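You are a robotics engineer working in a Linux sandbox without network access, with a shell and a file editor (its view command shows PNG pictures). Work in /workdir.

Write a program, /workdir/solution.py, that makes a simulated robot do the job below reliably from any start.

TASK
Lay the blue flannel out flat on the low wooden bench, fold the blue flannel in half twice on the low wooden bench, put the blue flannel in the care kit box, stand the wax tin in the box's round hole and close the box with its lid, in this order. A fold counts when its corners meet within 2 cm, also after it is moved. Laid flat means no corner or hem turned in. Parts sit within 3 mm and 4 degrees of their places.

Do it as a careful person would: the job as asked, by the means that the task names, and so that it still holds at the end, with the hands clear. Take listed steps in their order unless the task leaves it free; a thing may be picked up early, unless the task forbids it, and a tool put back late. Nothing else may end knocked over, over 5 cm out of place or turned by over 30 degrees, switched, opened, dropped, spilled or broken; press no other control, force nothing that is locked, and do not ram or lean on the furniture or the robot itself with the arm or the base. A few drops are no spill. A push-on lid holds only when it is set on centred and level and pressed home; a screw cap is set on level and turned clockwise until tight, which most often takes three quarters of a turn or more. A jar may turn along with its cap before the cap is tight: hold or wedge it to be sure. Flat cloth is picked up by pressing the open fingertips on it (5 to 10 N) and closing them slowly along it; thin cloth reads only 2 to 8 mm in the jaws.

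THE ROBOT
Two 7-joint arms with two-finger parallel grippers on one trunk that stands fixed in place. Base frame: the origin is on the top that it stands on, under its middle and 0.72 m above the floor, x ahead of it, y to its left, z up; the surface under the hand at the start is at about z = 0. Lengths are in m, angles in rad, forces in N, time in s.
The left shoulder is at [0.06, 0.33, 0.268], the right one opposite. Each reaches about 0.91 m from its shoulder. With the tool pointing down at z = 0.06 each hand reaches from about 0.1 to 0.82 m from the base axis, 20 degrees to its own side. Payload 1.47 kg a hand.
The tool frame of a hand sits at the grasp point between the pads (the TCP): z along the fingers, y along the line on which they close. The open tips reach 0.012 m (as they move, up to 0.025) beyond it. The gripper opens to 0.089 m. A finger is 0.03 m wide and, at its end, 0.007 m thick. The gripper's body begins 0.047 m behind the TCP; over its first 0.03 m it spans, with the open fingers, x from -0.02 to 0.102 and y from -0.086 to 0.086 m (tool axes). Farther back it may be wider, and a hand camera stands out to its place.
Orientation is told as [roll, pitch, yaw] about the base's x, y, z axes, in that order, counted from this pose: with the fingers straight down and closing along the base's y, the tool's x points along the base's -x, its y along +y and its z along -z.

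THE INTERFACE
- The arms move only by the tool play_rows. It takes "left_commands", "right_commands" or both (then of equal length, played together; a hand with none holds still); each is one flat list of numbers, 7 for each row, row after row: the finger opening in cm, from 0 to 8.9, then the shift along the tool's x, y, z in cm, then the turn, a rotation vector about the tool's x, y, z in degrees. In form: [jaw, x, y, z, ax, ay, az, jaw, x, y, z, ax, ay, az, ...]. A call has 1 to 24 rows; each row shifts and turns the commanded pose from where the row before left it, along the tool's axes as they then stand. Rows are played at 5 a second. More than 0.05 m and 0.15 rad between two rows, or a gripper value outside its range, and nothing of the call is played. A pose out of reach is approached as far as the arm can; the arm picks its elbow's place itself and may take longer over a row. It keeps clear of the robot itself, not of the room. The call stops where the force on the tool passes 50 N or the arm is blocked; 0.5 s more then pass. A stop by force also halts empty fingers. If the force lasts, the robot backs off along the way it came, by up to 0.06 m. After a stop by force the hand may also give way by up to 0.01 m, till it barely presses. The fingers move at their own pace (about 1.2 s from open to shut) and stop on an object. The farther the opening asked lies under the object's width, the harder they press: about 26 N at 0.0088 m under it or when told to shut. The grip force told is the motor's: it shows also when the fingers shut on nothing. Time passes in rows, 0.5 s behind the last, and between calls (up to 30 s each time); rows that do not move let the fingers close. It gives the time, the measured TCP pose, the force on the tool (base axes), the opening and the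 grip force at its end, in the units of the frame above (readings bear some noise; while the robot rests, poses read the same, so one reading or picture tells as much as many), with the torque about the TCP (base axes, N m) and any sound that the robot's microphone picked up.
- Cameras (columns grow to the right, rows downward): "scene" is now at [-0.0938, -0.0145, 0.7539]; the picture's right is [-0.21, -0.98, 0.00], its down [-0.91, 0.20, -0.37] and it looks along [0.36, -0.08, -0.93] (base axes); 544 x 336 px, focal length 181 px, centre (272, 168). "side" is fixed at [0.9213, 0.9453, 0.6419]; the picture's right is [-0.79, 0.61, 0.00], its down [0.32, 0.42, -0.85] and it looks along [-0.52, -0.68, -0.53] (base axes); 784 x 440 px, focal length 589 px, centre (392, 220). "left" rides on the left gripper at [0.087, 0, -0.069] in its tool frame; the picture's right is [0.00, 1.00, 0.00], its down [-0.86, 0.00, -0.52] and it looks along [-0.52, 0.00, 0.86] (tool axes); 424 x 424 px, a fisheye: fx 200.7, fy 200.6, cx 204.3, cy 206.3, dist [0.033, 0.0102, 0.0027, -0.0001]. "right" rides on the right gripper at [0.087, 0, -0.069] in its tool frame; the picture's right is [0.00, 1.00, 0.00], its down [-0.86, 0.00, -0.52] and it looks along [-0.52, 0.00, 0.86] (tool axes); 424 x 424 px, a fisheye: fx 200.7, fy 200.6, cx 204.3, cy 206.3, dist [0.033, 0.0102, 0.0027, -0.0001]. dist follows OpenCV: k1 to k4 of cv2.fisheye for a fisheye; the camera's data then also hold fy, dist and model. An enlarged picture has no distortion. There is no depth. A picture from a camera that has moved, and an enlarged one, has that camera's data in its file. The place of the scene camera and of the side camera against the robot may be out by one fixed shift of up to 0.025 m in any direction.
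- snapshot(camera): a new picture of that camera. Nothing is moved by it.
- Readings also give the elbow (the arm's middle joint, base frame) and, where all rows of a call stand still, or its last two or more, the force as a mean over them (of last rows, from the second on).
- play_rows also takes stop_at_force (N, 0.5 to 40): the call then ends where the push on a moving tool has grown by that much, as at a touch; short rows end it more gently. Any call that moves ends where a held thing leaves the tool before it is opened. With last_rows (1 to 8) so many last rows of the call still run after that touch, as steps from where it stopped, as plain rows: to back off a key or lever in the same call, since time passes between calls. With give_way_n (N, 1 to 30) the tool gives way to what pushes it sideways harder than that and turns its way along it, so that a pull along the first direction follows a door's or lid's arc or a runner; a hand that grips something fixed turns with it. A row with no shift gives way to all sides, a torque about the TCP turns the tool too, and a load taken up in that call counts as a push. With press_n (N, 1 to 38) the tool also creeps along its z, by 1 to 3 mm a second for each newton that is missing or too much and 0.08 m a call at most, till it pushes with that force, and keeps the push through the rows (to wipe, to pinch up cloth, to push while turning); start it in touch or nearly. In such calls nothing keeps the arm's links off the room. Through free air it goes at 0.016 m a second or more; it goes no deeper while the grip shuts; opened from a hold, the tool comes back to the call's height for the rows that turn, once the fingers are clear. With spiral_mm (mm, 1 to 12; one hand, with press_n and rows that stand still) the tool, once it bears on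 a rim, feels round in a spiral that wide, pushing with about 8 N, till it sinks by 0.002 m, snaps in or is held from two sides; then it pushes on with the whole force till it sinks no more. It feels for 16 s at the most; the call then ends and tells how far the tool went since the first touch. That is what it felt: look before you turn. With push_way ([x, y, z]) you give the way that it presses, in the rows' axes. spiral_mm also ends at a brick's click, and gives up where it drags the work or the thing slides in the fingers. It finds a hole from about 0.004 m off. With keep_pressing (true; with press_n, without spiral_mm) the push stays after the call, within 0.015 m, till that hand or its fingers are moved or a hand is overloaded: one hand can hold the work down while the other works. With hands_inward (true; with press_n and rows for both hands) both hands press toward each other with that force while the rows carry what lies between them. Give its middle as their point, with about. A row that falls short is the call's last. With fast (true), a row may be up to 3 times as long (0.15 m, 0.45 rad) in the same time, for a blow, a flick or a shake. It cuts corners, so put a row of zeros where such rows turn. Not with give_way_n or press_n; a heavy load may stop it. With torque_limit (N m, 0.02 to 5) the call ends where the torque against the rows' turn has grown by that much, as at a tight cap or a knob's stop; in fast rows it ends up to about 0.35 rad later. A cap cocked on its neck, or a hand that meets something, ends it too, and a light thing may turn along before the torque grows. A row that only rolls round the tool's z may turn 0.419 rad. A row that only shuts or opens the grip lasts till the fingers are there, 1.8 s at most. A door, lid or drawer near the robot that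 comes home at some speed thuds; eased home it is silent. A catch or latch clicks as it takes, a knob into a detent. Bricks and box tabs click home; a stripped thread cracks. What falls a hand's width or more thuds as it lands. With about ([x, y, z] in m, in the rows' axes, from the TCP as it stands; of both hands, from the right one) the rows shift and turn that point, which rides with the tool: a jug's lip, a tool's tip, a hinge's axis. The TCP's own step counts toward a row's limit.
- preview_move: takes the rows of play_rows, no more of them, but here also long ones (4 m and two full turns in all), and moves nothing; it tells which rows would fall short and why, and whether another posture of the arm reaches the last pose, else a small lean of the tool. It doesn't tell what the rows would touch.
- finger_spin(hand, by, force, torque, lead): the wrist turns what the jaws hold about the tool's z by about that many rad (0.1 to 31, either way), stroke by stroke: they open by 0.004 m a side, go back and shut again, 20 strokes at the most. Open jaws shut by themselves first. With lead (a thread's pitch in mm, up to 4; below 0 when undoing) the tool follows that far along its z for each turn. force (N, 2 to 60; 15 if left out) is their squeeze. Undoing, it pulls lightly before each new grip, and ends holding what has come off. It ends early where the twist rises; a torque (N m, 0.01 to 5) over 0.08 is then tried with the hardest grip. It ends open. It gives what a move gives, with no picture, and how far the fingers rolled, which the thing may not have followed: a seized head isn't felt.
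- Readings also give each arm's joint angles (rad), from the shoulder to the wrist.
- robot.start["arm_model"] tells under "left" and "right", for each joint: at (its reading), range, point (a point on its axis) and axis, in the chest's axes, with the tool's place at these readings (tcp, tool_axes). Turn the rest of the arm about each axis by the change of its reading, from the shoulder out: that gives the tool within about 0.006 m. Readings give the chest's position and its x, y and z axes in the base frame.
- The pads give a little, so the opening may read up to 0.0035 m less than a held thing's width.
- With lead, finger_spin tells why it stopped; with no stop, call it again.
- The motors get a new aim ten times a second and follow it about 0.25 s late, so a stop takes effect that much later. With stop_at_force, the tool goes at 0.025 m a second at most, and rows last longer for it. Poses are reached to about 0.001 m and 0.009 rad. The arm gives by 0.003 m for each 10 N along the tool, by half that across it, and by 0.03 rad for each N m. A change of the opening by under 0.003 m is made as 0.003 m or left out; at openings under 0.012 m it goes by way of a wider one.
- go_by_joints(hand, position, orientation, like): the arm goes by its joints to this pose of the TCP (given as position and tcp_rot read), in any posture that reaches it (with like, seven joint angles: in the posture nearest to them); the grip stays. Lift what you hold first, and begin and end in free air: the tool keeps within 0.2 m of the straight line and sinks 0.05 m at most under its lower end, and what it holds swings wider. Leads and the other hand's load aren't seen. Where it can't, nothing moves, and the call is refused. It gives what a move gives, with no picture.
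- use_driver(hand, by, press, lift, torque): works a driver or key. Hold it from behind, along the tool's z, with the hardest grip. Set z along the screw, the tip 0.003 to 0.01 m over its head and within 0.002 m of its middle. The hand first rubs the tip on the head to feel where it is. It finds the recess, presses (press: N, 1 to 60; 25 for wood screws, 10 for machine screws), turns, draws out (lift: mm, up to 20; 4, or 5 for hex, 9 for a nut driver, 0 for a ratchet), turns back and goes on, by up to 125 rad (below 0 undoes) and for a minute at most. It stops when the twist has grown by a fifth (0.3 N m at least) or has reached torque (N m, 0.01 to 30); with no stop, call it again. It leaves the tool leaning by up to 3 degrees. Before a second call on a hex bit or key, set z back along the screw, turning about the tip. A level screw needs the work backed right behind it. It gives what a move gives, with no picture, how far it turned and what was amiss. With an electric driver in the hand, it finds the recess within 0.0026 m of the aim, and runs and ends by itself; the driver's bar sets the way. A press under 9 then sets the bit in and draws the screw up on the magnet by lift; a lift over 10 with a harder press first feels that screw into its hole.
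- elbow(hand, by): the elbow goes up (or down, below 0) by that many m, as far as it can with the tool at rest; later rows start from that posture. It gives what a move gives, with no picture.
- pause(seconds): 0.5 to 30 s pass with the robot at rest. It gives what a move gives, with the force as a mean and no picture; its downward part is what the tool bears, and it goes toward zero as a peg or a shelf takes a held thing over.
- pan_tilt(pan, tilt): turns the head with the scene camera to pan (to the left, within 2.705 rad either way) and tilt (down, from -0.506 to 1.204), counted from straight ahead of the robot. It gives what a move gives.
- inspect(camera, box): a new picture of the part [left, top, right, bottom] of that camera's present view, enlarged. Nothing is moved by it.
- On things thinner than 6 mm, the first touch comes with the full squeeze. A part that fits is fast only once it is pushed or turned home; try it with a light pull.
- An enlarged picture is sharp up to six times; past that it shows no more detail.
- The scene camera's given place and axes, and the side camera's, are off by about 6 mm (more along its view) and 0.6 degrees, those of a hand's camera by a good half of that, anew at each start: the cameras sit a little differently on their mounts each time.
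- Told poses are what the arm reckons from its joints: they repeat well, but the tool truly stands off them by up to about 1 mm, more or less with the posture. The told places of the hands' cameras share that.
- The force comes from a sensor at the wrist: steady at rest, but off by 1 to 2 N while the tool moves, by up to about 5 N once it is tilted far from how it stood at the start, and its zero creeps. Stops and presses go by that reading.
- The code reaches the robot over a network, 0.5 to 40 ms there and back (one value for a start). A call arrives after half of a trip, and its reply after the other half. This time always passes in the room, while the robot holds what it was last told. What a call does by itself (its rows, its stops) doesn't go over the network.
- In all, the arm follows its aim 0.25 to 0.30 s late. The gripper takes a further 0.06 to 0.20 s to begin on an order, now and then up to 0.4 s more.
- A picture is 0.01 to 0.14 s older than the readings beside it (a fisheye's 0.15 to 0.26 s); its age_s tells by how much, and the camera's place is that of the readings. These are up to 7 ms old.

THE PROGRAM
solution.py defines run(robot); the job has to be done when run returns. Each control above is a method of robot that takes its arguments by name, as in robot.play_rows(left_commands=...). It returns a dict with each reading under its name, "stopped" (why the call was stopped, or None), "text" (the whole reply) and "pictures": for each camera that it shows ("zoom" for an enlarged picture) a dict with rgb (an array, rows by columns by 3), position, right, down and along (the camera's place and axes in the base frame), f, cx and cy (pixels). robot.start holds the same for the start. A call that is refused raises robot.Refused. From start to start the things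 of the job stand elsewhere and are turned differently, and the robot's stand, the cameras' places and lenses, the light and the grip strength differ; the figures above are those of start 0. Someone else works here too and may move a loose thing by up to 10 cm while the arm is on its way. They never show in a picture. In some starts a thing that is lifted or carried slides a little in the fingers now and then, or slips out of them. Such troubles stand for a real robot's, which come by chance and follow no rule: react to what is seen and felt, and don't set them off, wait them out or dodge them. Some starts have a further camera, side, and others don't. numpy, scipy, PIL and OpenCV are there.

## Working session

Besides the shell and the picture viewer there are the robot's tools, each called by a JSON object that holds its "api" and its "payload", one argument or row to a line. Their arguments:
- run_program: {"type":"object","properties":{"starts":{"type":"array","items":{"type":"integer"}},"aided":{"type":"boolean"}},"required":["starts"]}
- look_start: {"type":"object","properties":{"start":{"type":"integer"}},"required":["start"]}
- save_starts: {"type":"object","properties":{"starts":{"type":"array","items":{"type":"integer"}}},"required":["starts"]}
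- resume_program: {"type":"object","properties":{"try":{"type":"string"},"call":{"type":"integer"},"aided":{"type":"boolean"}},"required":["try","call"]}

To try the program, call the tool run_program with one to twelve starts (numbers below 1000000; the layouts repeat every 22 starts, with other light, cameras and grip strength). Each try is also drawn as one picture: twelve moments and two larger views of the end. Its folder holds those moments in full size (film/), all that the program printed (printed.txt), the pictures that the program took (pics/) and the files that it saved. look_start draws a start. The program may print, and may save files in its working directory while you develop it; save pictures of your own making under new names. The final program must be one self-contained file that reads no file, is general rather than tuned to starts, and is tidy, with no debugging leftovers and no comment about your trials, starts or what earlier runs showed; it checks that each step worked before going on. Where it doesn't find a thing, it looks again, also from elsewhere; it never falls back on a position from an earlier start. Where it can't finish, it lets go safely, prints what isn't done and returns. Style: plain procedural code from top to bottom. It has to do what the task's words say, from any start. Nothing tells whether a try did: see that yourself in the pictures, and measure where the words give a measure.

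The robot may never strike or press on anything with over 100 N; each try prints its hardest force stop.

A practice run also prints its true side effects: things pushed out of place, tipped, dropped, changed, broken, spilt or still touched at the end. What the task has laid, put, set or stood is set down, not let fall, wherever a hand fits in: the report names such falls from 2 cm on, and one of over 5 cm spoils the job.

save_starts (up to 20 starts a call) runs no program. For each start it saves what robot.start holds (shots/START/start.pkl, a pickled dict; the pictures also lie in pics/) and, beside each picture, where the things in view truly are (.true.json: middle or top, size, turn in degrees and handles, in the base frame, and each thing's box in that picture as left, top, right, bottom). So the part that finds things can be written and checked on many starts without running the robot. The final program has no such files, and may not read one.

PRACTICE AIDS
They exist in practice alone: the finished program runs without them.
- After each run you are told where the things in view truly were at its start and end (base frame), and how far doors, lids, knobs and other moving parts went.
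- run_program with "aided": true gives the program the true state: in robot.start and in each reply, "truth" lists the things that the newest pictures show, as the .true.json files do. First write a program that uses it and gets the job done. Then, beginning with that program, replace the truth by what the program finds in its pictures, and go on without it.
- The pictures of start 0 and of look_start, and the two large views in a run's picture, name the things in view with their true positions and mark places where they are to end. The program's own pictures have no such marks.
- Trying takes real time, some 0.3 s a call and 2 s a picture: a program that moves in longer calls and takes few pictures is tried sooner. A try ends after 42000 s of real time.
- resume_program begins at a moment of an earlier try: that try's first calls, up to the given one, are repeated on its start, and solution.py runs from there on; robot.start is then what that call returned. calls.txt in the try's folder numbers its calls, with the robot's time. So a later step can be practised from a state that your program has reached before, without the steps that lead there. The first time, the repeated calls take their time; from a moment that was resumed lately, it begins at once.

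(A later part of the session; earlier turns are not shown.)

```bash
cd /workdir && cat src/vis.py src/clothvis.py src/plan.py src/find.py
```

```text
# ---------------------------------------------------------------- cameras

MOUNT = {"left": np.zeros(6), "right": np.zeros(6)}


def frame(pic, mount=None):
    """Place and axes (columns: right, down, along) of a picture's camera, with the mount's error taken out."""
    axes = np.stack([pic["right"], pic["down"], pic["along"]], 1)
    if mount is None:
        mount = MOUNT.get(pic.get("camera"), np.zeros(6))
    return pic["position"] + axes @ mount[:3], axes @ Rot.from_rotvec(mount[3:]).as_matrix()


def bend(pic, t):
    k = pic["dist"]
    return t * (1 + k[0] * t**2 + k[1] * t**4 + k[2] * t**6 + k[3] * t**8)


def project(pic, points, mount=None):
    eye, axes = frame(pic, mount)
    d = (np.asarray(points, float) - eye) @ axes
    if pic.get("model") == "fisheye":
        r = np.hypot(d[..., 0], d[..., 1]) + 1e-12
        scale = bend(pic, np.arctan2(r, d[..., 2])) / r
    else:
        scale = 1 / np.maximum(d[..., 2], 1e-6)
    return d[..., :2] * scale[..., None] * [pic["f"], pic.get("fy", pic["f"])] + [pic["cx"] - HALF_PX, pic["cy"] - HALF_PX]


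def rays(pic, pixels, mount=None):
    eye, axes = frame(pic, mount)
    xy = (np.asarray(pixels, float) - [pic["cx"] - HALF_PX, pic["cy"] - HALF_PX]) / [pic["f"], pic.get("fy", pic["f"])]
    if pic.get("model") == "fisheye":
        r = np.linalg.norm(xy, axis=-1, keepdims=True) + 1e-12
        grid = np.linspace(0, 1.5, 600)
        xy = xy / r * np.tan(np.interp(r, bend(pic, grid), grid))
    d = np.concatenate([xy, np.ones_like(xy[..., :1])], -1) @ axes.T
    return eye, d / np.linalg.norm(d, axis=-1, keepdims=True)


def on_plane(pic, pixels, z, mount=None):
    eye, d = rays(pic, pixels, mount)
    return eye + d * ((z - eye[2]) / d[..., 2:])


def clear_view(pic, pixels):
    """Which pixels show the room, and not the gripper or the lens's rim."""
    u, v = pixels[..., 0], pixels[..., 1]
    h, w = pic["rgb"].shape[:2]
    ok = (u >= 1) & (v >= 1) & (u <= w - 2) & (v <= h - 2)
    if pic.get("model") == "fisheye":
        ok &= (np.hypot(u - pic["cx"], v - pic["cy"]) < 212) & (v < pic["cy"] + 22)
    return ok


def top_view(pic, centre, half, z, cell=0.001):
    """The picture laid on the plane at height z: image (rows along x, columns along y), valid mask, cell centres."""
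    steps = (np.arange(int(round(2 * half / cell))) + 0.5) * cell - half
    x, y = np.meshgrid(centre[0] + steps, centre[1] + steps, indexing="ij")
    points = np.stack([x, y, np.full_like(x, z)], -1)
    uv = project(pic, points).astype(np.float32)
    image = cv2.remap(np.ascontiguousarray(pic["rgb"], np.float32), uv[..., 0], uv[..., 1], cv2.INTER_CUBIC)
    return np.clip(image, 0, 255), clear_view(pic, uv), points


def peak_offset(a, b, c):
    return 0.5 * (a - c) / min(a - 2 * b + c, -1e-9)


def long_edges(fine, valid):
    """Where a band-passed view shows the outlines of things, as against the small marks of the bench."""
    strong = ((np.abs(fine) > 0.07) & valid).astype(np.uint8)
    _, labels, stats, _ = cv2.connectedComponentsWithStats(strong)
    long = np.maximum(stats[:, cv2.CC_STAT_WIDTH], stats[:, cv2.CC_STAT_HEIGHT]) > 35
    long[0] = False
    return long[labels]


def calibrate(camera, pics, centre):
    """Finds how a camera really sits on its hand, from the bench's marks as several pictures show them."""
    size, reach = 11, 15
    matches = []
    views = []
    for pic in pics:
        image, valid, points = top_view(pic, centre, 0.32, 0.0)
        grey = np.log(image.mean(2) + 8)
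        fine = cv2.GaussianBlur(grey, (0, 0), 1.3) - cv2.GaussianBlur(grey, (0, 0), 6)
        valid &= np.linalg.norm(points[..., :2] - pic["position"][:2], axis=-1) < 1.3 * pic["position"][2]
        valid &= (image[..., 0] > image[..., 2]) & ~long_edges(fine, valid)
        views.append((fine, cv2.erode(valid.astype(np.uint8), np.ones((2 * size + 5,) * 2), borderValue=0)))
    for a, b in combinations(range(len(pics)), 2):
        both = views[a][1] & views[b][1] & (camera in (pics[a]["camera"], pics[b]["camera"]))
        both[:size + reach] = both[-size - reach:] = both[:, :size + reach] = both[:, -size - reach:] = 0
        spots = cv2.goodFeaturesToTrack(views[a][0], 120, 0.001, 14, mask=both, blockSize=9)
        for j, i in ([] if spots is None else spots[:, 0].astype(int)):
            patch = views[a][0][i - size:i + size + 1, j - size:j + size + 1]
            wide = size + reach
            score = cv2.matchTemplate(views[b][0][i - wide:i + wide + 1, j - wide:j + wide + 1], patch, cv2.TM_CCOEFF_NORMED)
            m, n = np.unravel_index(score.argmax(), score.shape)
            rivals = score[np.hypot(*(np.indices(score.shape) - [[[m]], [[n]]])) > 4.5].max()
            if score[m, n] < max(0.7, rivals + 0.15) or not (0 < m < 2 * reach and 0 < n < 2 * reach):
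                continue
            shift = [m - reach + peak_offset(*score[m - 1:m + 2, n]), n - reach + peak_offset(*score[m, n - 1:n + 2]), 0]
            matches.append((a, b, project(pics[a], points[i, j]), project(pics[b], points[i, j] + 0.001 * np.array(shift))))
    if len(matches) < 20:
        return False
    index = np.array([m[:2] for m in matches])
    pixels = np.array([m[2:] for m in matches])

    def misfit(mount):
        seen = np.zeros((len(matches), 2, 2))
        for k, pic in enumerate(pics):
            seen[index == k] = on_plane(pic, pixels[index == k], 0.0, mount if pic["camera"] == camera else None)[:, :2]
        return np.r_[(seen[:, 0] - seen[:, 1]).ravel() * 1000, mount[:3] * 100, mount[3:] * 60]

    mount = np.zeros(6)
    for scale in (3.0, 1.0, 0.4):
        mount = least_squares(misfit, mount, loss="cauchy", f_scale=scale, x_scale=0.003).x
    agree = np.linalg.norm(misfit(mount)[:-6].reshape(-1, 2), axis=1) < 1.0
    log("calibration", len(matches), agree.sum(), np.median(np.abs(misfit(mount)[:-6])), mount * 1000)
    if agree.sum() < 15:
        return False
    MOUNT[camera] = mount
    return True

# ---------------------------------------------------------------- seeing the flannel

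def tints(image):
    """Logarithms of green to red and of blue to green: colour, whatever the brightness."""
    image = cv2.GaussianBlur(image, (0, 0), 0.8) + 3
    return np.log(image[..., 1] / image[..., 0]), np.log(image[..., 2] / image[..., 1])


def cloth_mask(image, valid, least_blue=-0.13):
    """The flannel in a top view: the bluish patch that holds the most plain blue."""
    green, blue = tints(image)
    core = valid & (blue > 0.03) & (green + blue > 0.15) & (image[..., 2] > 25)
    loose = (valid & (blue > least_blue) & (green + blue > -0.12)).astype(np.uint8)
    count, labels = cv2.connectedComponents(cv2.morphologyEx(loose, cv2.MORPH_OPEN, np.ones((2, 2))) & loose, connectivity=4)
    votes = np.bincount(labels[core], minlength=count)
    votes[0] = 0
    if votes.max() < 300:
        return np.zeros_like(loose)
    mask = cv2.dilate((labels == votes.argmax()).astype(np.uint8), np.ones((3, 3))) & loose
    outlines = cv2.findContours(mask, cv2.RETR_EXTERNAL, cv2.CHAIN_APPROX_NONE)[0]
    return cv2.drawContours(np.zeros_like(mask), [max(outlines, key=cv2.contourArea)], -1, 1, cv2.FILLED)


def outline_of(mask, points):
    """The outline of a mask in the base frame, counter-clockwise, a point every millimetre."""
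    cells = max(cv2.findContours(mask, cv2.RETR_EXTERNAL, cv2.CHAIN_APPROX_NONE)[0], key=len)[:, 0]
    line = gaussian_filter1d(points[cells[:, 1], cells[:, 0], :2], 1.0, axis=0, mode="wrap")
    if cross(line, np.roll(line, -1, 0)).sum() < 0:
        line = line[::-1]
    line = np.vstack([line, line[:1]])
    run = np.r_[0, np.cumsum(np.linalg.norm(np.diff(line, axis=0), axis=1))]
    at = np.arange(0, run[-1], 0.001)
    return np.stack([np.interp(at, run, line[:, 0]), np.interp(at, run, line[:, 1])], 1)


def cross(a, b):
    return a[..., 0] * b[..., 1] - a[..., 1] * b[..., 0]


def unit(v):
    return np.asarray(v, float) / (np.linalg.norm(v) + 1e-12)


def fit_line(points):
    """Middle, direction (from the first point to the last) and scatter of a run of points."""
    middle = points.mean(0)
    _, spread, axes = np.linalg.svd(points - middle, full_matrices=False)
    return middle, axes[0] * np.sign(axes[0] @ (points[-1] - points[0])), spread[1] / np.sqrt(len(points))


def meet(p, d, q, e):
    return p + d * cross(q - p, e) / (cross(d, e) + 1e-12)


def cloth_view(pic, centre, half=0.3, z=0.002):
    """What one picture shows of the flannel, or None."""
    image, valid, points = top_view(pic, centre, half, z)
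    mask = cloth_mask(image, valid)
    if mask.sum() < 3000:
        return None
    rim = cv2.erode(valid.astype(np.uint8), np.ones((7, 7)), borderValue=0) == 0
    return {"pic": pic, "z": z, "image": image, "mask": mask, "points": points, "rim": rim, "outline": outline_of(mask, points),
            "whole": not (mask.astype(bool) & rim).any(), "area": mask.sum() * 1e-6, "centre": points[mask > 0][:, :2].mean(0)}


def sample(view, grid, xy):
    cells = np.round((np.asarray(xy) - view["points"][0, 0, :2]) / 0.001).astype(int).clip(0, len(grid) - 1)
    return grid[cells[..., 0], cells[..., 1]]


def tips_of(view):
    """The pointed places of the outline, with what tells a true corner from the end of a fold."""
    line = view["outline"]
    count = len(line)
    back, ahead = line - np.roll(line, 9, 0), np.roll(line, -9, 0) - line
    turn = np.arctan2(cross(back, ahead), (back * ahead).sum(1))
    shade = cv2.GaussianBlur(np.log(view["image"][..., 2] + 8), (0, 0), 1.5)
    slope = np.hypot(*np.gradient(shade))
    depth = cv2.distanceTransform(view["mask"], cv2.DIST_L2, 3)
    tips = []
    for k in np.flatnonzero((turn > 0.65) & (turn == maximum_filter1d(turn, 17, mode="wrap"))):
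        if sample(view, view["rim"], line[k]):
            continue
        sides = []
        for way in (1, -1):
            middle, direction, scatter = fit_line(line[(k + way * np.arange(3, 17)) % count])
            straight = 16
            for length in range(20, 64, 4):
                longer = fit_line(line[(k + way * np.arange(3, length + 1)) % count])
                if longer[2] > 0.0006:
                    break
                straight = length
                if length <= 32:
                    middle, direction, scatter = longer
            sides.append((middle, direction, straight))
        (p, d, run_d), (q, e, run_e) = sides
        point = meet(p, d, q, e)
        blunt = np.linalg.norm(point - line[k])
        if blunt > 0.008:
            point = line[k]
        inside = (np.linalg.norm(view["points"][..., :2] - point, axis=-1) < 0.035) & (depth > 4)
        tips.append({"point": point, "inward": unit(d + e), "angle": np.degrees(np.arccos(np.clip(d @ e, -1, 1))), "blunt": blunt,
                     "straight": sorted([run_d, run_e]), "creased": np.percentile(slope[inside], 90) if inside.sum() > 20 else 0.1,
                     "along": k})
    return tips


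def corners_of(view):
    """The four corners of a flannel that lies squarely, counter-clockwise, each from the two edges next to it."""
    line = view["outline"]
    rough = cv2.boxPoints(cv2.minAreaRect((line * 1000).astype(np.float32))).astype(float) / 1000
    if cross(rough[1] - rough[0], rough[2] - rough[1]) < 0:
        rough = rough[::-1]
    corners = []
    for k in range(4):
        ways = [unit(rough[(k + 1) % 4] - rough[k]), unit(rough[k - 1] - rough[k])]
        edges = []
        for way, inward in (ways, ways[::-1]):
            along, inside = (line - rough[k]) @ way, (line - rough[k]) @ inward
            near = (along > 0.018) & (along < 0.07) & (inside < np.minimum(0.8 * along, 0.035))
            edges.append(fit_line(line[near])[:2] if near.sum() > 15 else (rough[k], way))
        point = meet(*edges[0], *edges[1])
        corners.append(point if np.linalg.norm(point - rough[k]) < 0.05 else rough[k])
    return np.array(corners)

# ---------------------------------------------------------------- where to work

AT = {}                          # where the things were last seen


def rectangle(centre, yaw, size):
    """Corners, counter-clockwise."""
    a, b = heading(yaw) * size[0] / 2, left_of(heading(yaw)) * size[1] / 2
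    return np.asarray(centre)[:2] + np.array([a + b, b - a, -a - b, a - b])


def outside(shape, other):
    """How far the points of other lie beyond the best-parting edge of a convex, counter-clockwise shape."""
    edges = np.roll(shape, -1, -2) - shape
    edges = edges / np.linalg.norm(edges, axis=-1, keepdims=True)
    return cross(other[..., None, :, :] - shape[..., :, None, :], edges[..., :, None, :]).min(-1).max(-1)


def inside(shape, other):
    """How far all points of other lie within a convex, counter-clockwise shape."""
    edges = np.roll(shape, -1, 0) - shape
    return (cross(edges[:, None], other[..., None, :, :] - shape[:, None]) / np.linalg.norm(edges, axis=1)[:, None]).min((-2, -1))


def shapes_gap(a, b):
    return np.maximum(outside(a, b), outside(b, a))


def things():
    """The outlines of all that stands on the bench but the flannel."""
    return [rectangle(AT["box"], AT["box"][2], BOX), rectangle(AT["lid"], AT["lid"][2], BOX), rectangle(AT["tin"], 0, (2 * TIN_RADIUS,) * 2),
            rectangle((0, 0), 0, (0.18, 0.12))] + [rectangle(SHOULDER[hand], 0, (0.13, 0.13)) for hand in HANDS]


def clearance(shapes):
    """How far convex shapes stay from the things on the bench, and inside the part of it that those things mark out."""
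    bench = cv2.convexHull(np.vstack(things()).astype(np.float32))[:, 0].astype(float)
    return np.min([0.02 + inside(bench, shapes)] + [shapes_gap(shapes, thing) for thing in things()], 0)


def finger_room(p):
    """The gap between the fingers of a hand that stands on the bench and the things on it."""
    return min(shapes_gap(rectangle(p, p[3], (0.03, p[6] + 0.02)), thing) for thing in things())


def work_place(trailing):
    """Where to lay the flannel: its middle and the direction from the right hand to the left. trailing is +1 where the
    flannel is to lie to the left of that direction, else -1."""
    x, y, yaw = (g.ravel() for g in np.meshgrid(np.arange(0.24, 0.56, 0.01), np.arange(-0.3, 0.31, 0.01), np.radians(np.arange(0, 181, 7.5))))
    centre, across = np.stack([x, y], 1), heading(yaw).T * SIDE / 2
    ahead = left_of(across)
    front, rear = (1.2, 1.0) if trailing > 0 else (1.0, 1.2)
    room = clearance(centre[:, None] + np.stack([across + front * ahead, front * ahead - across, -across - rear * ahead, across - rear * ahead], 1))
    back = trailing * ahead
    arms = np.min([pair_room(centre + 0.9 * across + k * back, centre - 0.9 * across + k * back) for k in (1.2, -0.9)], 0)
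    for hand, sign in zip(HANDS, (1, -1)):
        arms = np.minimum(arms, 0.645 - np.linalg.norm(centre + 0.9 * sign * across + 1.3 * back - SHOULDER[hand], axis=1))
    best = (np.minimum(room, arms + 0.015) + 0.1 * np.minimum(arms, 0.05) + 0.1 * np.minimum(room, 0.05)).argmax()
    log("work place", centre[best], np.degrees(yaw[best]), "room", room[best], "arms", arms[best])
    return centre[best], heading(yaw[best])

# ---------------------------------------------------------------- looking for things

SWEEPS = ([(0.69, 0.27), (0.47, 0.05), (0.25, -0.17)], [(0.3, 0.45), (0.55, -0.05), (0.22, 0.02)])
MIDDLE = np.array([0.45, 0.05])
FINDERS = {"box": (rough_box, fit_box, 0.33), "lid": (rough_lid, fit_lid, 0.3), "tin": (rough_tin, fit_tin, 0.22)}


def sweep(k):
    """Pictures of the whole bench, from high up."""
    TAG[0] = "sweep"
    return [look_down(xy, 0.42, -2.4, ahead=0.04) for xy in SWEEPS[k % 2]]


def search(name, pics=None):
    """The rough place of a thing, wherever on the bench it is."""
    for k in range(4):
        pics = pics or sweep(k)
        if name == "flannel":
            views = [view for view in (cloth_view(pic, pic["position"], 0.45) for pic in pics) if view]
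            place = max(views, key=lambda view: view["area"] * (1 + view["whole"]))["centre"] if views else None
        else:
            place = FINDERS[name][0](pics, MIDDLE, 0.55)
        if place is not None:
            return place
        pics = None
    raise Trouble("the %s is nowhere to be seen" % name)


def locate(name, yaw=None, **offsets):
    """Measures the box, the lid or the tin from right above it; returns that picture."""
    rough, fit, height = FINDERS[name]
    for _ in range(5):
        TAG[0] = name
        pic = look_down(AT[name], height, yaw, **offsets)
        place = rough([pic], AT[name], 0.3)
        if place is None:
            AT[name] = search(name)
            continue
        place, share = fit([pic], place)
        moved, AT[name] = np.linalg.norm(place[:2] - AT[name][:2]), place
        check(name, place, share)
        if moved < 0.03 and share > 0.5:
            return pic
    raise Trouble("could not measure the " + name)


def see_flannel(height, tag="flannel"):
    """A view of the whole flannel from above."""
    for _ in range(5):
        TAG[0] = tag
        view = cloth_view(look_down(AT["flannel"], height), AT["flannel"])
        if view is None:
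            AT["flannel"] = search("flannel")
            continue
        AT["flannel"] = (view["outline"].min(0) + view["outline"].max(0)) / 2
        if view["whole"]:
            return view
        height = min(height + 0.05, 0.45)
    raise Trouble("could not see the whole flannel")


def circle_flannel(outline):
    """Plain and enlarged pictures of the flannel from four sides."""
    centre, radius = cv2.minEnclosingCircle(outline.astype(np.float32))
    centre, height = np.array(centre), np.clip(2 * radius + 0.05, 0.28, 0.4)
    toward = angle_of(centre - SHOULDER["left"])
    turns = toward - 1.0 - 0.95 * np.arange(4)
    around = np.c_[outline + 0.02 * (outline - centre) / radius, np.zeros(len(outline))]
    plain, close = [], []
    for yaw, ahead, aside, higher in zip(turns, (0.07, 0.04, 0.03, 0.08), (0.06, -0.06, 0.06, -0.06), (0.04, 0, 0, 0.04)):
        TAG[0] = "survey"
        plain.append(look_down(centre, height + higher, yaw, ahead=ahead, aside=aside))
        TAG[0] = "close"
        close.append(enlarged(plain[-1], around))
    return plain, close


def survey():
    """Finds all four things and how the left camera sits. Returns the enlarged pictures of the flannel."""
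    pics = sweep(0)
    learn_bench(pics)
    AT["flannel"] = search("flannel", pics)
    plain, close = circle_flannel(see_flannel(0.33, "heap")["outline"])
    if not calibrate("left", plain + pics, AT["flannel"]):
        raise Trouble("could not find how the camera sits")
    ROBOT["bench pictures"] = plain
    for name in FINDERS:
        AT[name] = FINDERS[name][1](pics + plain, search(name, pics))[0]
        check(name, AT[name], 1)
    return close
```

```bash
cd /workdir && cat src/clothact.py src/e6.py
```

```text
# ---------------------------------------------------------------- handling the flannel

def must(stopped):
    if stopped:
        raise Trouble(stopped)


def holds(hand):
    return width(hand) > 0.0008


def come_down(grips):
    """From above onto the flannel, ready to stop at anything hard."""
    must(move({hand: changed(g, z=0.05) for hand, g in grips.items()}))
    must(move(grips, step=0.01, stop_at_force=12))


def pinch(grips, press=7):
    """Presses the open fingertips on the cloth and shuts them along it."""
    come_down(grips)
    play({hand: [g] * 3 + list(np.linspace(g, changed(g, jaw=0), 5)[1:]) for hand, g in grips.items()}, press_n=press)
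    for _ in range(2):
        if min(ROBOT[hand + "_grasp_force"] for hand in grips) < 15:
            call("pause", seconds=0.6)
    for hand in grips:
        show("pinched", hand)
    STAT.append("/".join("%s%.1f" % (hand[0], width(hand) * 1000) for hand in grips))


def let_go(hands, opening=0.035, way=(0.0, 0.0), press=0):
    """Opens the fingers and draws the hands up. With a press, the opening fingers flatten what they held."""
    ends = {hand: changed(measured(hand), jaw=opening) for hand in hands}
    if press:
        play({hand: [measured(hand)] * 3 + list(np.linspace(measured(hand), p, 4)[1:]) for hand, p in ends.items()}, press_n=press)
    else:
        move(ends, rest=1)
    move({hand: [changed(p, xy=p[:2] + 0.5 * np.asarray(way), z=max(p[2], 0.035)), leaned(hand, changed(p, xy=p[:2] + way, z=0.1, toward=(0, 0)))]
          for hand, p in ends.items()}, step=[0.015, 0.04])


def corner_grip(tip, yaw, opening, inset):
    """The grip across a corner's diagonal, or along its hem if that is known, with the hand turned about this way."""
    if "hem" in tip:
        inward = left_of(tip["hem"]) * np.sign(cross(tip["hem"], tip["inward"]))
        point, along = tip["point"] + 0.013 * tip["hem"] + (inset + V["hem"]) * inward, tip["hem"]
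    else:
        point, along = tip["point"] + inset * tip["inward"], tip["inward"]
    return pose(point, 0.007, yaw + wrap(angle_of(along) - yaw, np.pi), opening)


def see_tip(hand, tip):
    """Looks at a corner again, with the camera of the hand that is to take it."""
    TAG[0] = "again"
    travel({hand: best_turn(hand, look_pose(tip["point"], 0.22, measured(hand)[3], ahead=0.05, jaw=0.04), 2 * np.pi)}, rest=2)
    pic = picture(hand)
    if not MOUNT[hand].any():
        calibrate(hand, ROBOT["bench pictures"] + [pic], tip["point"])
    TAG[0] = "tip"
    view = cloth_view(enlarged(pic, np.c_[rectangle(tip["point"], 0, (0.12, 0.12)), [0] * 4]), tip["point"], 0.1)
    found = tips_of(view) if view else []
    c = np.array(truth("blue flannel")["own_corners"][tip["k"]])
    near = min(found, key=lambda t: np.linalg.norm(t["point"] - c[:2])) if found else None
    log("again", hand, "was", tip["point"], "true", c, near)
    return dict(tip, point=c[:2], inward=near["inward"] if near and np.linalg.norm(near["point"] - c[:2]) < 0.015 else tip["inward"])


def take_corner(hand, tip, yaw, look_first):
    for k, (opening, inset) in enumerate(((0.04, 0.016), (0.05, 0.02), (0.06, 0.026))):
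        if k or look_first:
            tip = see_tip(hand, tip)
        grip = corner_grip(tip, yaw, opening, inset)
        travel({hand: changed(grip, z=0.1)})
        pinch({hand: grip})
        if 0.0018 < width(hand) < 0.008:
            return
        let_go([hand], opening, press=3)
    raise Trouble("the %s hand caught no corner" % hand)


def spread_plan(tips, body, first):
    """The paths of both hands from two neighbouring corners till the flannel lies at the work place; None if there are none."""
    left, right = (tips[hand]["point"] for hand in HANDS)
    across, apart = unit(left - right), np.linalg.norm(left - right)
    trailing = 1 if cross(across, body - (left + right) / 2) > 0 else -1
    centre, along = work_place(trailing)
    back = trailing * left_of(along)
    line = centre - back * (SIDE / 2 - 0.012)
    start = line + back * (SIDE + 0.03)
    paths = {}
    for hand, sign in zip(HANDS, (1, -1)):
        grip = corner_grip(tips[hand], 0, 0.04, 0.016)
        yaw = angle_of(tips[hand].get("hem", tips[hand]["inward"]))
        grip = changed(grip, yaw=yaw)
        splay = 0 if "hem" in tips[hand] else np.pi / 4
        end_yaw = yaw + wrap(angle_of(-sign * across) - yaw) + wrap(angle_of(along) - angle_of(across)) - sign * trailing * splay
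        held = changed(grip, xy=grip[:2] + max(0.24 - apart, 0) * sign * across * (hand == first), z=0.06, jaw=0)
        taking = [grip, held, held] if hand == first else [changed(grip, z=0.6), changed(grip, z=0.1), grip]
        paths[hand] = taking + [changed(held, xy=held[:2] - sign * across * 0.01, z=0.12), pose(start + sign * along * 0.11, SIDE + 0.015, end_yaw, 0),
                                pose(line + sign * along * 0.125, 0.01, end_yaw, 0)]
    paths = best_turns(paths)
    return paths and {"paths": paths, "centre": centre, "along": along, "back": back, "start": start, "line": line}


def pull_taut(tops, middle, along):
    """Moves the hands apart till the hem between them pulls; returns half their distance."""
    pulls = []
    for half in np.arange(0.114, 0.15, 0.004):
        move({hand: leaned(hand, changed(tops[hand], xy=middle + sign * along * half)) for hand, sign in zip(HANDS, (1, -1))})
        pulls.append((np.array(ROBOT["right_wrist_force"]) - ROBOT["left_wrist_force"])[:2] @ along / 2)
        if pulls[-1] > V["taut"] or not all(map(holds, HANDS)):
            break
    log("span", 2 * half, np.round(pulls, 2))
    STAT.append("span%.0f" % (2000 * half))
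    return half - 0.002 * (pulls[-1] > 2)


def spread(tips, first, plan):
    """Takes the flannel by two corners, pulls its hem straight and lays it out."""
    paths, along, back = plan["paths"], plan["along"], plan["back"]
    second = HANDS[first == "left"]
    travel({first: changed(paths[first][0], z=0.1), second: parked(second, paths[second][1])})
    take_corner(first, tips[first], paths[first][0][3], False)
    pulled = np.linalg.norm((paths[first][1] - paths[first][0])[:2]) > 0.001
    if pulled:
        must(move({first: [changed(measured(first), z=0.03), paths[first][1]]}, step=0.02))
    take_corner(second, tips[second], paths[second][1][3], pulled)
    ends = {hand: measured(hand) for hand in HANDS}
    middle = (ends["left"][:2] + ends["right"][:2]) / 2
    apart = np.linalg.norm(ends["left"][:2] - ends["right"][:2])
    must(move({hand: changed(p, xy=middle + (p[:2] - middle) * min(apart - 0.015, 0.24) / apart, z=0.12) for hand, p in ends.items()}, step=0.025))
    if not all(map(holds, HANDS)):
        raise Trouble("a corner slipped out of the fingers")
    tops = {hand: paths[hand][4] for hand in HANDS}
    move({hand: leaned(hand, top) for hand, top in tops.items()})
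    half = pull_taut(tops, plan["start"], along)
    spy("taut", np.r_[plan["start"], 0.2], 0.32)
    down = {hand: [leaned(hand, changed(tops[hand], xy=plan["line"] + back * behind + sign * along * half, z=z))
                   for behind, z in ((SIDE - 0.02, SIDE - 0.02), (0.035, 0.02), (0, 0.007))] for hand, sign in zip(HANDS, (1, -1))}
    if move(down, step=0.03):
        must(move({hand: path[-1] for hand, path in down.items()}, step=0.03))
    let_go(HANDS, 0.04, -0.01 * back, press=3)
    AT["flannel"] = AT["work"] = plan["centre"]


def draw_out(tip, anchor):
    """Drags the flannel by one corner over the free bench, till all of it is clear of the anchor."""
    grip = corner_grip(tip, angle_of(tip["inward"]), 0.04, 0.016)
    ends = anchor + 0.37 * heading(np.radians(np.arange(0, 360, 5))).T
    room = np.minimum(clearance(ends[:, None] + rectangle((0, 0), 0, (0.14, 0.14))), reach_room("left", ends))
    end = ends[(np.minimum(room, 0.03) - 0.05 * np.linalg.norm(ends - grip[:2], axis=1)).argmax()]
    way = unit(end - anchor)
    yaw = grip[3] + wrap(angle_of(-way) - grip[3])
    path = best_turn("left", [grip, changed(grip, z=0.05, jaw=0), pose(end, 0.04, yaw, 0), pose(end - 0.01 * way, 0.008, yaw, 0)])
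    log("draw out", path, room.max())
    travel({"left": changed(path[0], z=0.1), "right": parked("right", measured("right"))})
    take_corner("left", tip, path[0][3], False)
    must(move({"left": path[1:]}, step=0.025))
    let_go(["left"], 0.04, 0.01 * way, press=3)
    AT["flannel"] = end - 0.15 * way


def smooth(corners, pair):
    """Strokes two corners outward under the shut fingertips."""
    pair = max((pair, pair[::-1]), key=lambda p: pair_room(corners[p[0]], corners[p[1]]))
    paths = {}
    for hand, k in zip(HANDS, pair):
        out = unit(corners[k] - corners.mean(0))
        strokes = [pose(corners[k] + s * out, 0.007, angle_of(out) + np.pi / 2, 0) for s in np.arange(-0.014, 0.014, 0.003)]
        strokes = [p for p in strokes if finger_room(p) > 0.002]
        if strokes:
            paths[hand] = [strokes[0], strokes[-1]]
    paths = best_turns(paths) if len(paths) == 2 else {hand: best_turn(hand, path) for hand, path in paths.items()}
    if paths:
        travel({hand: changed(paths[hand][0], z=0.08) if hand in paths else parked(hand, measured(hand)) for hand in HANDS})
        come_down({hand: path[0] for hand, path in paths.items()})
        play({hand: [path[0]] * 4 + list(np.linspace(path[0], path[1], 6)[1:]) for hand, path in paths.items()}, press_n=4)
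        move({hand: changed(measured(hand), z=0.1) for hand in paths})


def laying(p, way, hang, floor=0.0):
    """The path on which hanging cloth is laid out along way, trailing behind the fingers, to end at the pose p."""
    steps = ((hang + 0.085, hang + 0.03), (hang - 0.005, hang - 0.015), (0.03, 0.02), (0.0, 0.009))
    return [changed(p, xy=p[:2] - behind * way, z=z + floor, jaw=0) for behind, z in steps]


def fold(points, way, opening, middle, tag):
    """Pinches the flannel on the line of the fold, lifts it till both halves hang, and lays them down together around middle."""
    shift = middle + way * (SIDE / 4 - 0.005) - np.mean(list(points.values()), 0)
    paths = {}
    for hand, point in points.items():
        grip = pose(point, 0.007, angle_of(way) + np.pi / 2, opening)
        down = laying(changed(grip, xy=point + shift), way, V["hang"])
        paths[hand] = [grip, changed(grip, z=down[0][2], jaw=0)] + down
    paths = best_turns(paths) if len(paths) == 2 else {hand: best_turn(hand, path) for hand, path in paths.items()}
    travel({hand: changed(paths[hand][0], z=0.1) if hand in paths else parked(hand, measured(hand)) for hand in HANDS})
    pinch({hand: path[0] for hand, path in paths.items()})
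    if not all(map(holds, paths)):
        raise Trouble("the fingers caught nothing")
    must(move({hand: path[1:3] for hand, path in paths.items()}, step=0.025, rest=2))
    spy(tag + " top", np.mean([path[2][:3] for path in paths.values()], 0) - [0, 0, 0.08], 0.2)
    must(move({hand: path[3:] for hand, path in paths.items()}, step=0.02))
    spy(tag + " landed", np.r_[middle, 0.01], 0.18)
    let_go(paths, 0.03, 0.015 * way)
    AT["flannel"] = middle


def fold_first(corners):
    mids = (corners + np.roll(corners, -1, 0)) / 2
    options = []
    for k, sign in product(range(4), (1, -1)):
        along = unit(mids[k] - mids[k - 2])
        way = sign * left_of(along)
        room = min(pair_room(*(middle + np.outer((0.135, -0.135), along))) for middle in (mids.mean(0), AT["work"] - 0.15 * way, AT["work"] + 0.07 * way))
        options.append((room, k, sign))
    _, k, sign = max(options)
    along = unit(mids[k] - mids[k - 2])
    way = sign * left_of(along)
    fold({"left": mids[k] - 0.012 * along, "right": mids[k - 2] + 0.012 * along}, way, 0.045, AT["work"], "f1")
    return way


def fold_second(corners):
    sides = np.roll(corners, -1, 0) - corners
    k = np.linalg.norm(sides, axis=1).argmax()
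    along = unit(sides[k] - sides[k - 2])
    way = max((along, -along), key=lambda way: min(reach_room("left", AT["work"] + s * way) for s in (-0.15, 0.09)))
    fold({"left": corners.mean(0)}, way, V["open2"], AT["work"], "f2")
    return way


def into_box(corners, way):
    """Takes the folded flannel by the middle of its last crease, which lies toward way, and lays it on the felt."""
    mids = (corners + np.roll(corners, -1, 0)) / 2
    crease = mids[(mids @ way).argmax()]
    inward = unit(corners.mean(0) - crease)
    grip = pose(crease + 0.019 * inward, 0.009, angle_of(inward) + np.pi / 2, 0.05)
    forward = -left_of(heading(AT["box"][2]))
    end = AT["box"][:2] + forward * (0.035 + V["end"])
    options = []
    for turn in wrap(angle_of(-forward) - angle_of(inward)) + 2 * np.pi * np.arange(-1, 2):
        down = laying(changed(grip, xy=end, yaw=grip[3] + turn), forward, V["hang"] - 0.01, INSERT - 0.002)
        up = [changed(grip, z=0.03, jaw=0), changed(grip, xy=grip[:2] + 0.08 * inward, z=0.13, jaw=0), changed(grip, xy=grip[:2] + 0.08 * inward, z=0.21, jaw=0)]
        path = best_turn("left", [leaned("left", p) for p in [grip] + up + [changed(down[0], z=0.21)] + down])
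        options.append((30 * min(wrist_room("left", path), 0.3) - abs(turn), turn, path))
    path = max(options)[2]
    travel({"left": changed(path[0], z=0.1), "right": parked("right", measured("right"))})
    pinch({"left": path[0]})
    if not holds("left"):
        raise Trouble("the fingers caught nothing")
    must(move({"left": path[1:6]}, step=[0.02, 0.02, 0.03, 0.03, 0.02], turn=0.12, rest=2))
    spy("over box", path[5][:3] - [0, 0, 0.07], 0.22)
    must(move({"left": path[6:]}, step=0.02))
    spy("in box", np.r_[end - 0.05 * forward, 0.03], 0.18)
    let_go(["left"], 0.035, press=V["boxpress"])
    AT["flannel"] = end - 0.05 * forward

ORDER = XORDER

def free_hands():
    for hand in HANDS:
        if JAW[hand] == 0 and holds(hand):
            move({hand: changed(measured(hand), z=0.008)}, step=0.02, stop_at_force=6)
    let_go(HANDS, 0.07)

def true_pair(view, used, hem):
    t = truth("blue flannel")
    found = tips_of(view)
    tips = []
    for k in range(4):
        c = np.array(t["own_corners"][k])
        near = min(found, key=lambda tip: np.linalg.norm(tip["point"] - c[:2]))
        off = np.linalg.norm(near["point"] - c[:2])
        cost = off * 100 * (off > 0.006) + max(abs(near["angle"] - 88) - 10, 0) / 15 + near["creased"] * 10 + 0.3 * (k in used)
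        tips.append({"k": k, "cost": cost, "point": c[:2], "inward": near["inward"] if off < 0.015 else unit(view["centre"] - c[:2])})
    log("costs", [round(t["cost"], 2) for t in tips])
    pairs = [(tips[k], tips[(k + d) % 4]) for k in range(4) for d in (1, -1)]
    pairs = [(2, 3)] if not used else [(a["k"], b["k"]) for a, b in sorted(pairs, key=lambda p: p[0]["cost"] + p[1]["cost"] - 3 * pair_room(p[0]["point"], p[1]["point"])) if pair_room(a["point"], b["point"]) > -0.01]
    for a, b in pairs:
        pair = {"left": dict(tips[a]), "right": dict(tips[b])}
        d = tips[b]["point"] - tips[a]["point"]
        if hem and np.linalg.norm(d) > 0.265:
            pair["left"]["hem"], pair["right"]["hem"] = unit(d), -unit(d)
        if used and min(finger_room(corner_grip(t, 0, 0.04, 0.016)) for t in pair.values()) < 0.002:
            continue
        first = "left" if not used or tips[a]["cost"] < tips[b]["cost"] else "right"
        plan = spread_plan(pair, view["centre"], first)
        if plan:
            STAT.append("pair%d%d%s" % (a, b, "h" * ("hem" in pair["left"])))
            return pair, first, plan
    raise Trouble("no pair")

def cloth_part(k):
    view = see_flannel(0.33, "heap")
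    gaps = np.array([shapes_gap(p[None] + rectangle((0, 0), 0, (0.001, 0.001)), things()[1]) for p in view["outline"][::3]])
    log("gap to lid", gaps.min())
    if gaps.min() < 0.012:
        STAT.append("draw")
        draw_out(true_pair(view, [], False)[0]["left"], view["outline"][::3][gaps.argmin()])
        locate("lid")
        view = see_flannel(0.39, "drawn")
        circle_flannel(view["outline"])
    used, good = [], 0
    for attempt in range(4):
        try:
            tips, first, plan = true_pair(view, used, attempt > 0)
            used = [tips[h]["k"] for h in HANDS]
            spread(tips, first, plan)
        except Trouble as e:
            STAT.append(str(e)[:60])
            free_hands()
        view = see_flannel(0.39, "flat")
        d, o = cloth_stat("flat")
        if attempt == 0 and V["twice"]:
            continue
        if d[0] > 0.24 and o > 0.85:
            c = corners_of(view)
            for pair in ((0, 2), (1, 3)) if V["diag"] else max([((0, 1), (2, 3)), ((1, 2), (3, 0))], key=lambda ps: min(max(pair_room(c[a], c[b]), pair_room(c[b], c[a])) for a, b in ps)):
                smooth(c, pair)
            view = see_flannel(0.39, "smooth")
            d, o = cloth_stat("smooth")
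            if d[0] > 0.275:
                break
    else:
        raise Trouble("not flat")
    fold_first(corners_of(view))
    view = see_flannel(0.37, "fold1"); cloth_stat("fold1")
    way = fold_second(corners_of(view))
    locate("box")
    view = see_flannel(0.25, "fold2"); cloth_stat("fold2")
    into_box(corners_of(view), way)
    see_flannel(0.27, "boxed"); cloth_stat("boxed")

def run(robot):
    ROBOT.update(robot.start, robot=robot)
    k = int(np.argmin(np.linalg.norm(np.array(ORDER) - robot.start["left_position"], axis=1)))
    V.update(hem=(0.0, 0.006, -0.004)[k % 3], taut=(0.7, 1.5)[k // 2 % 2], twice=k % 2 == 0, diag=k // 3 % 2, hang=0.136, open2=(0.05, 0.06)[k % 2], end=0.05, boxpress=(0, 3)[k // 2 % 2], strip=k % 2)
    log(k, V); print(k, *V.values())
    for part in (survey, lambda: cloth_part(k), stand_tin, close_box):
        try:
            part()
        except Trouble as e:
            STAT.append(str(e)[:100]); log(traceback.format_exc())
            free_hands()
        except Exception:
            log(traceback.format_exc()); STAT.append(traceback.format_exc()[-120:])
            free_hands()
    print(*STAT, "real", round(time.time() - T0))
```

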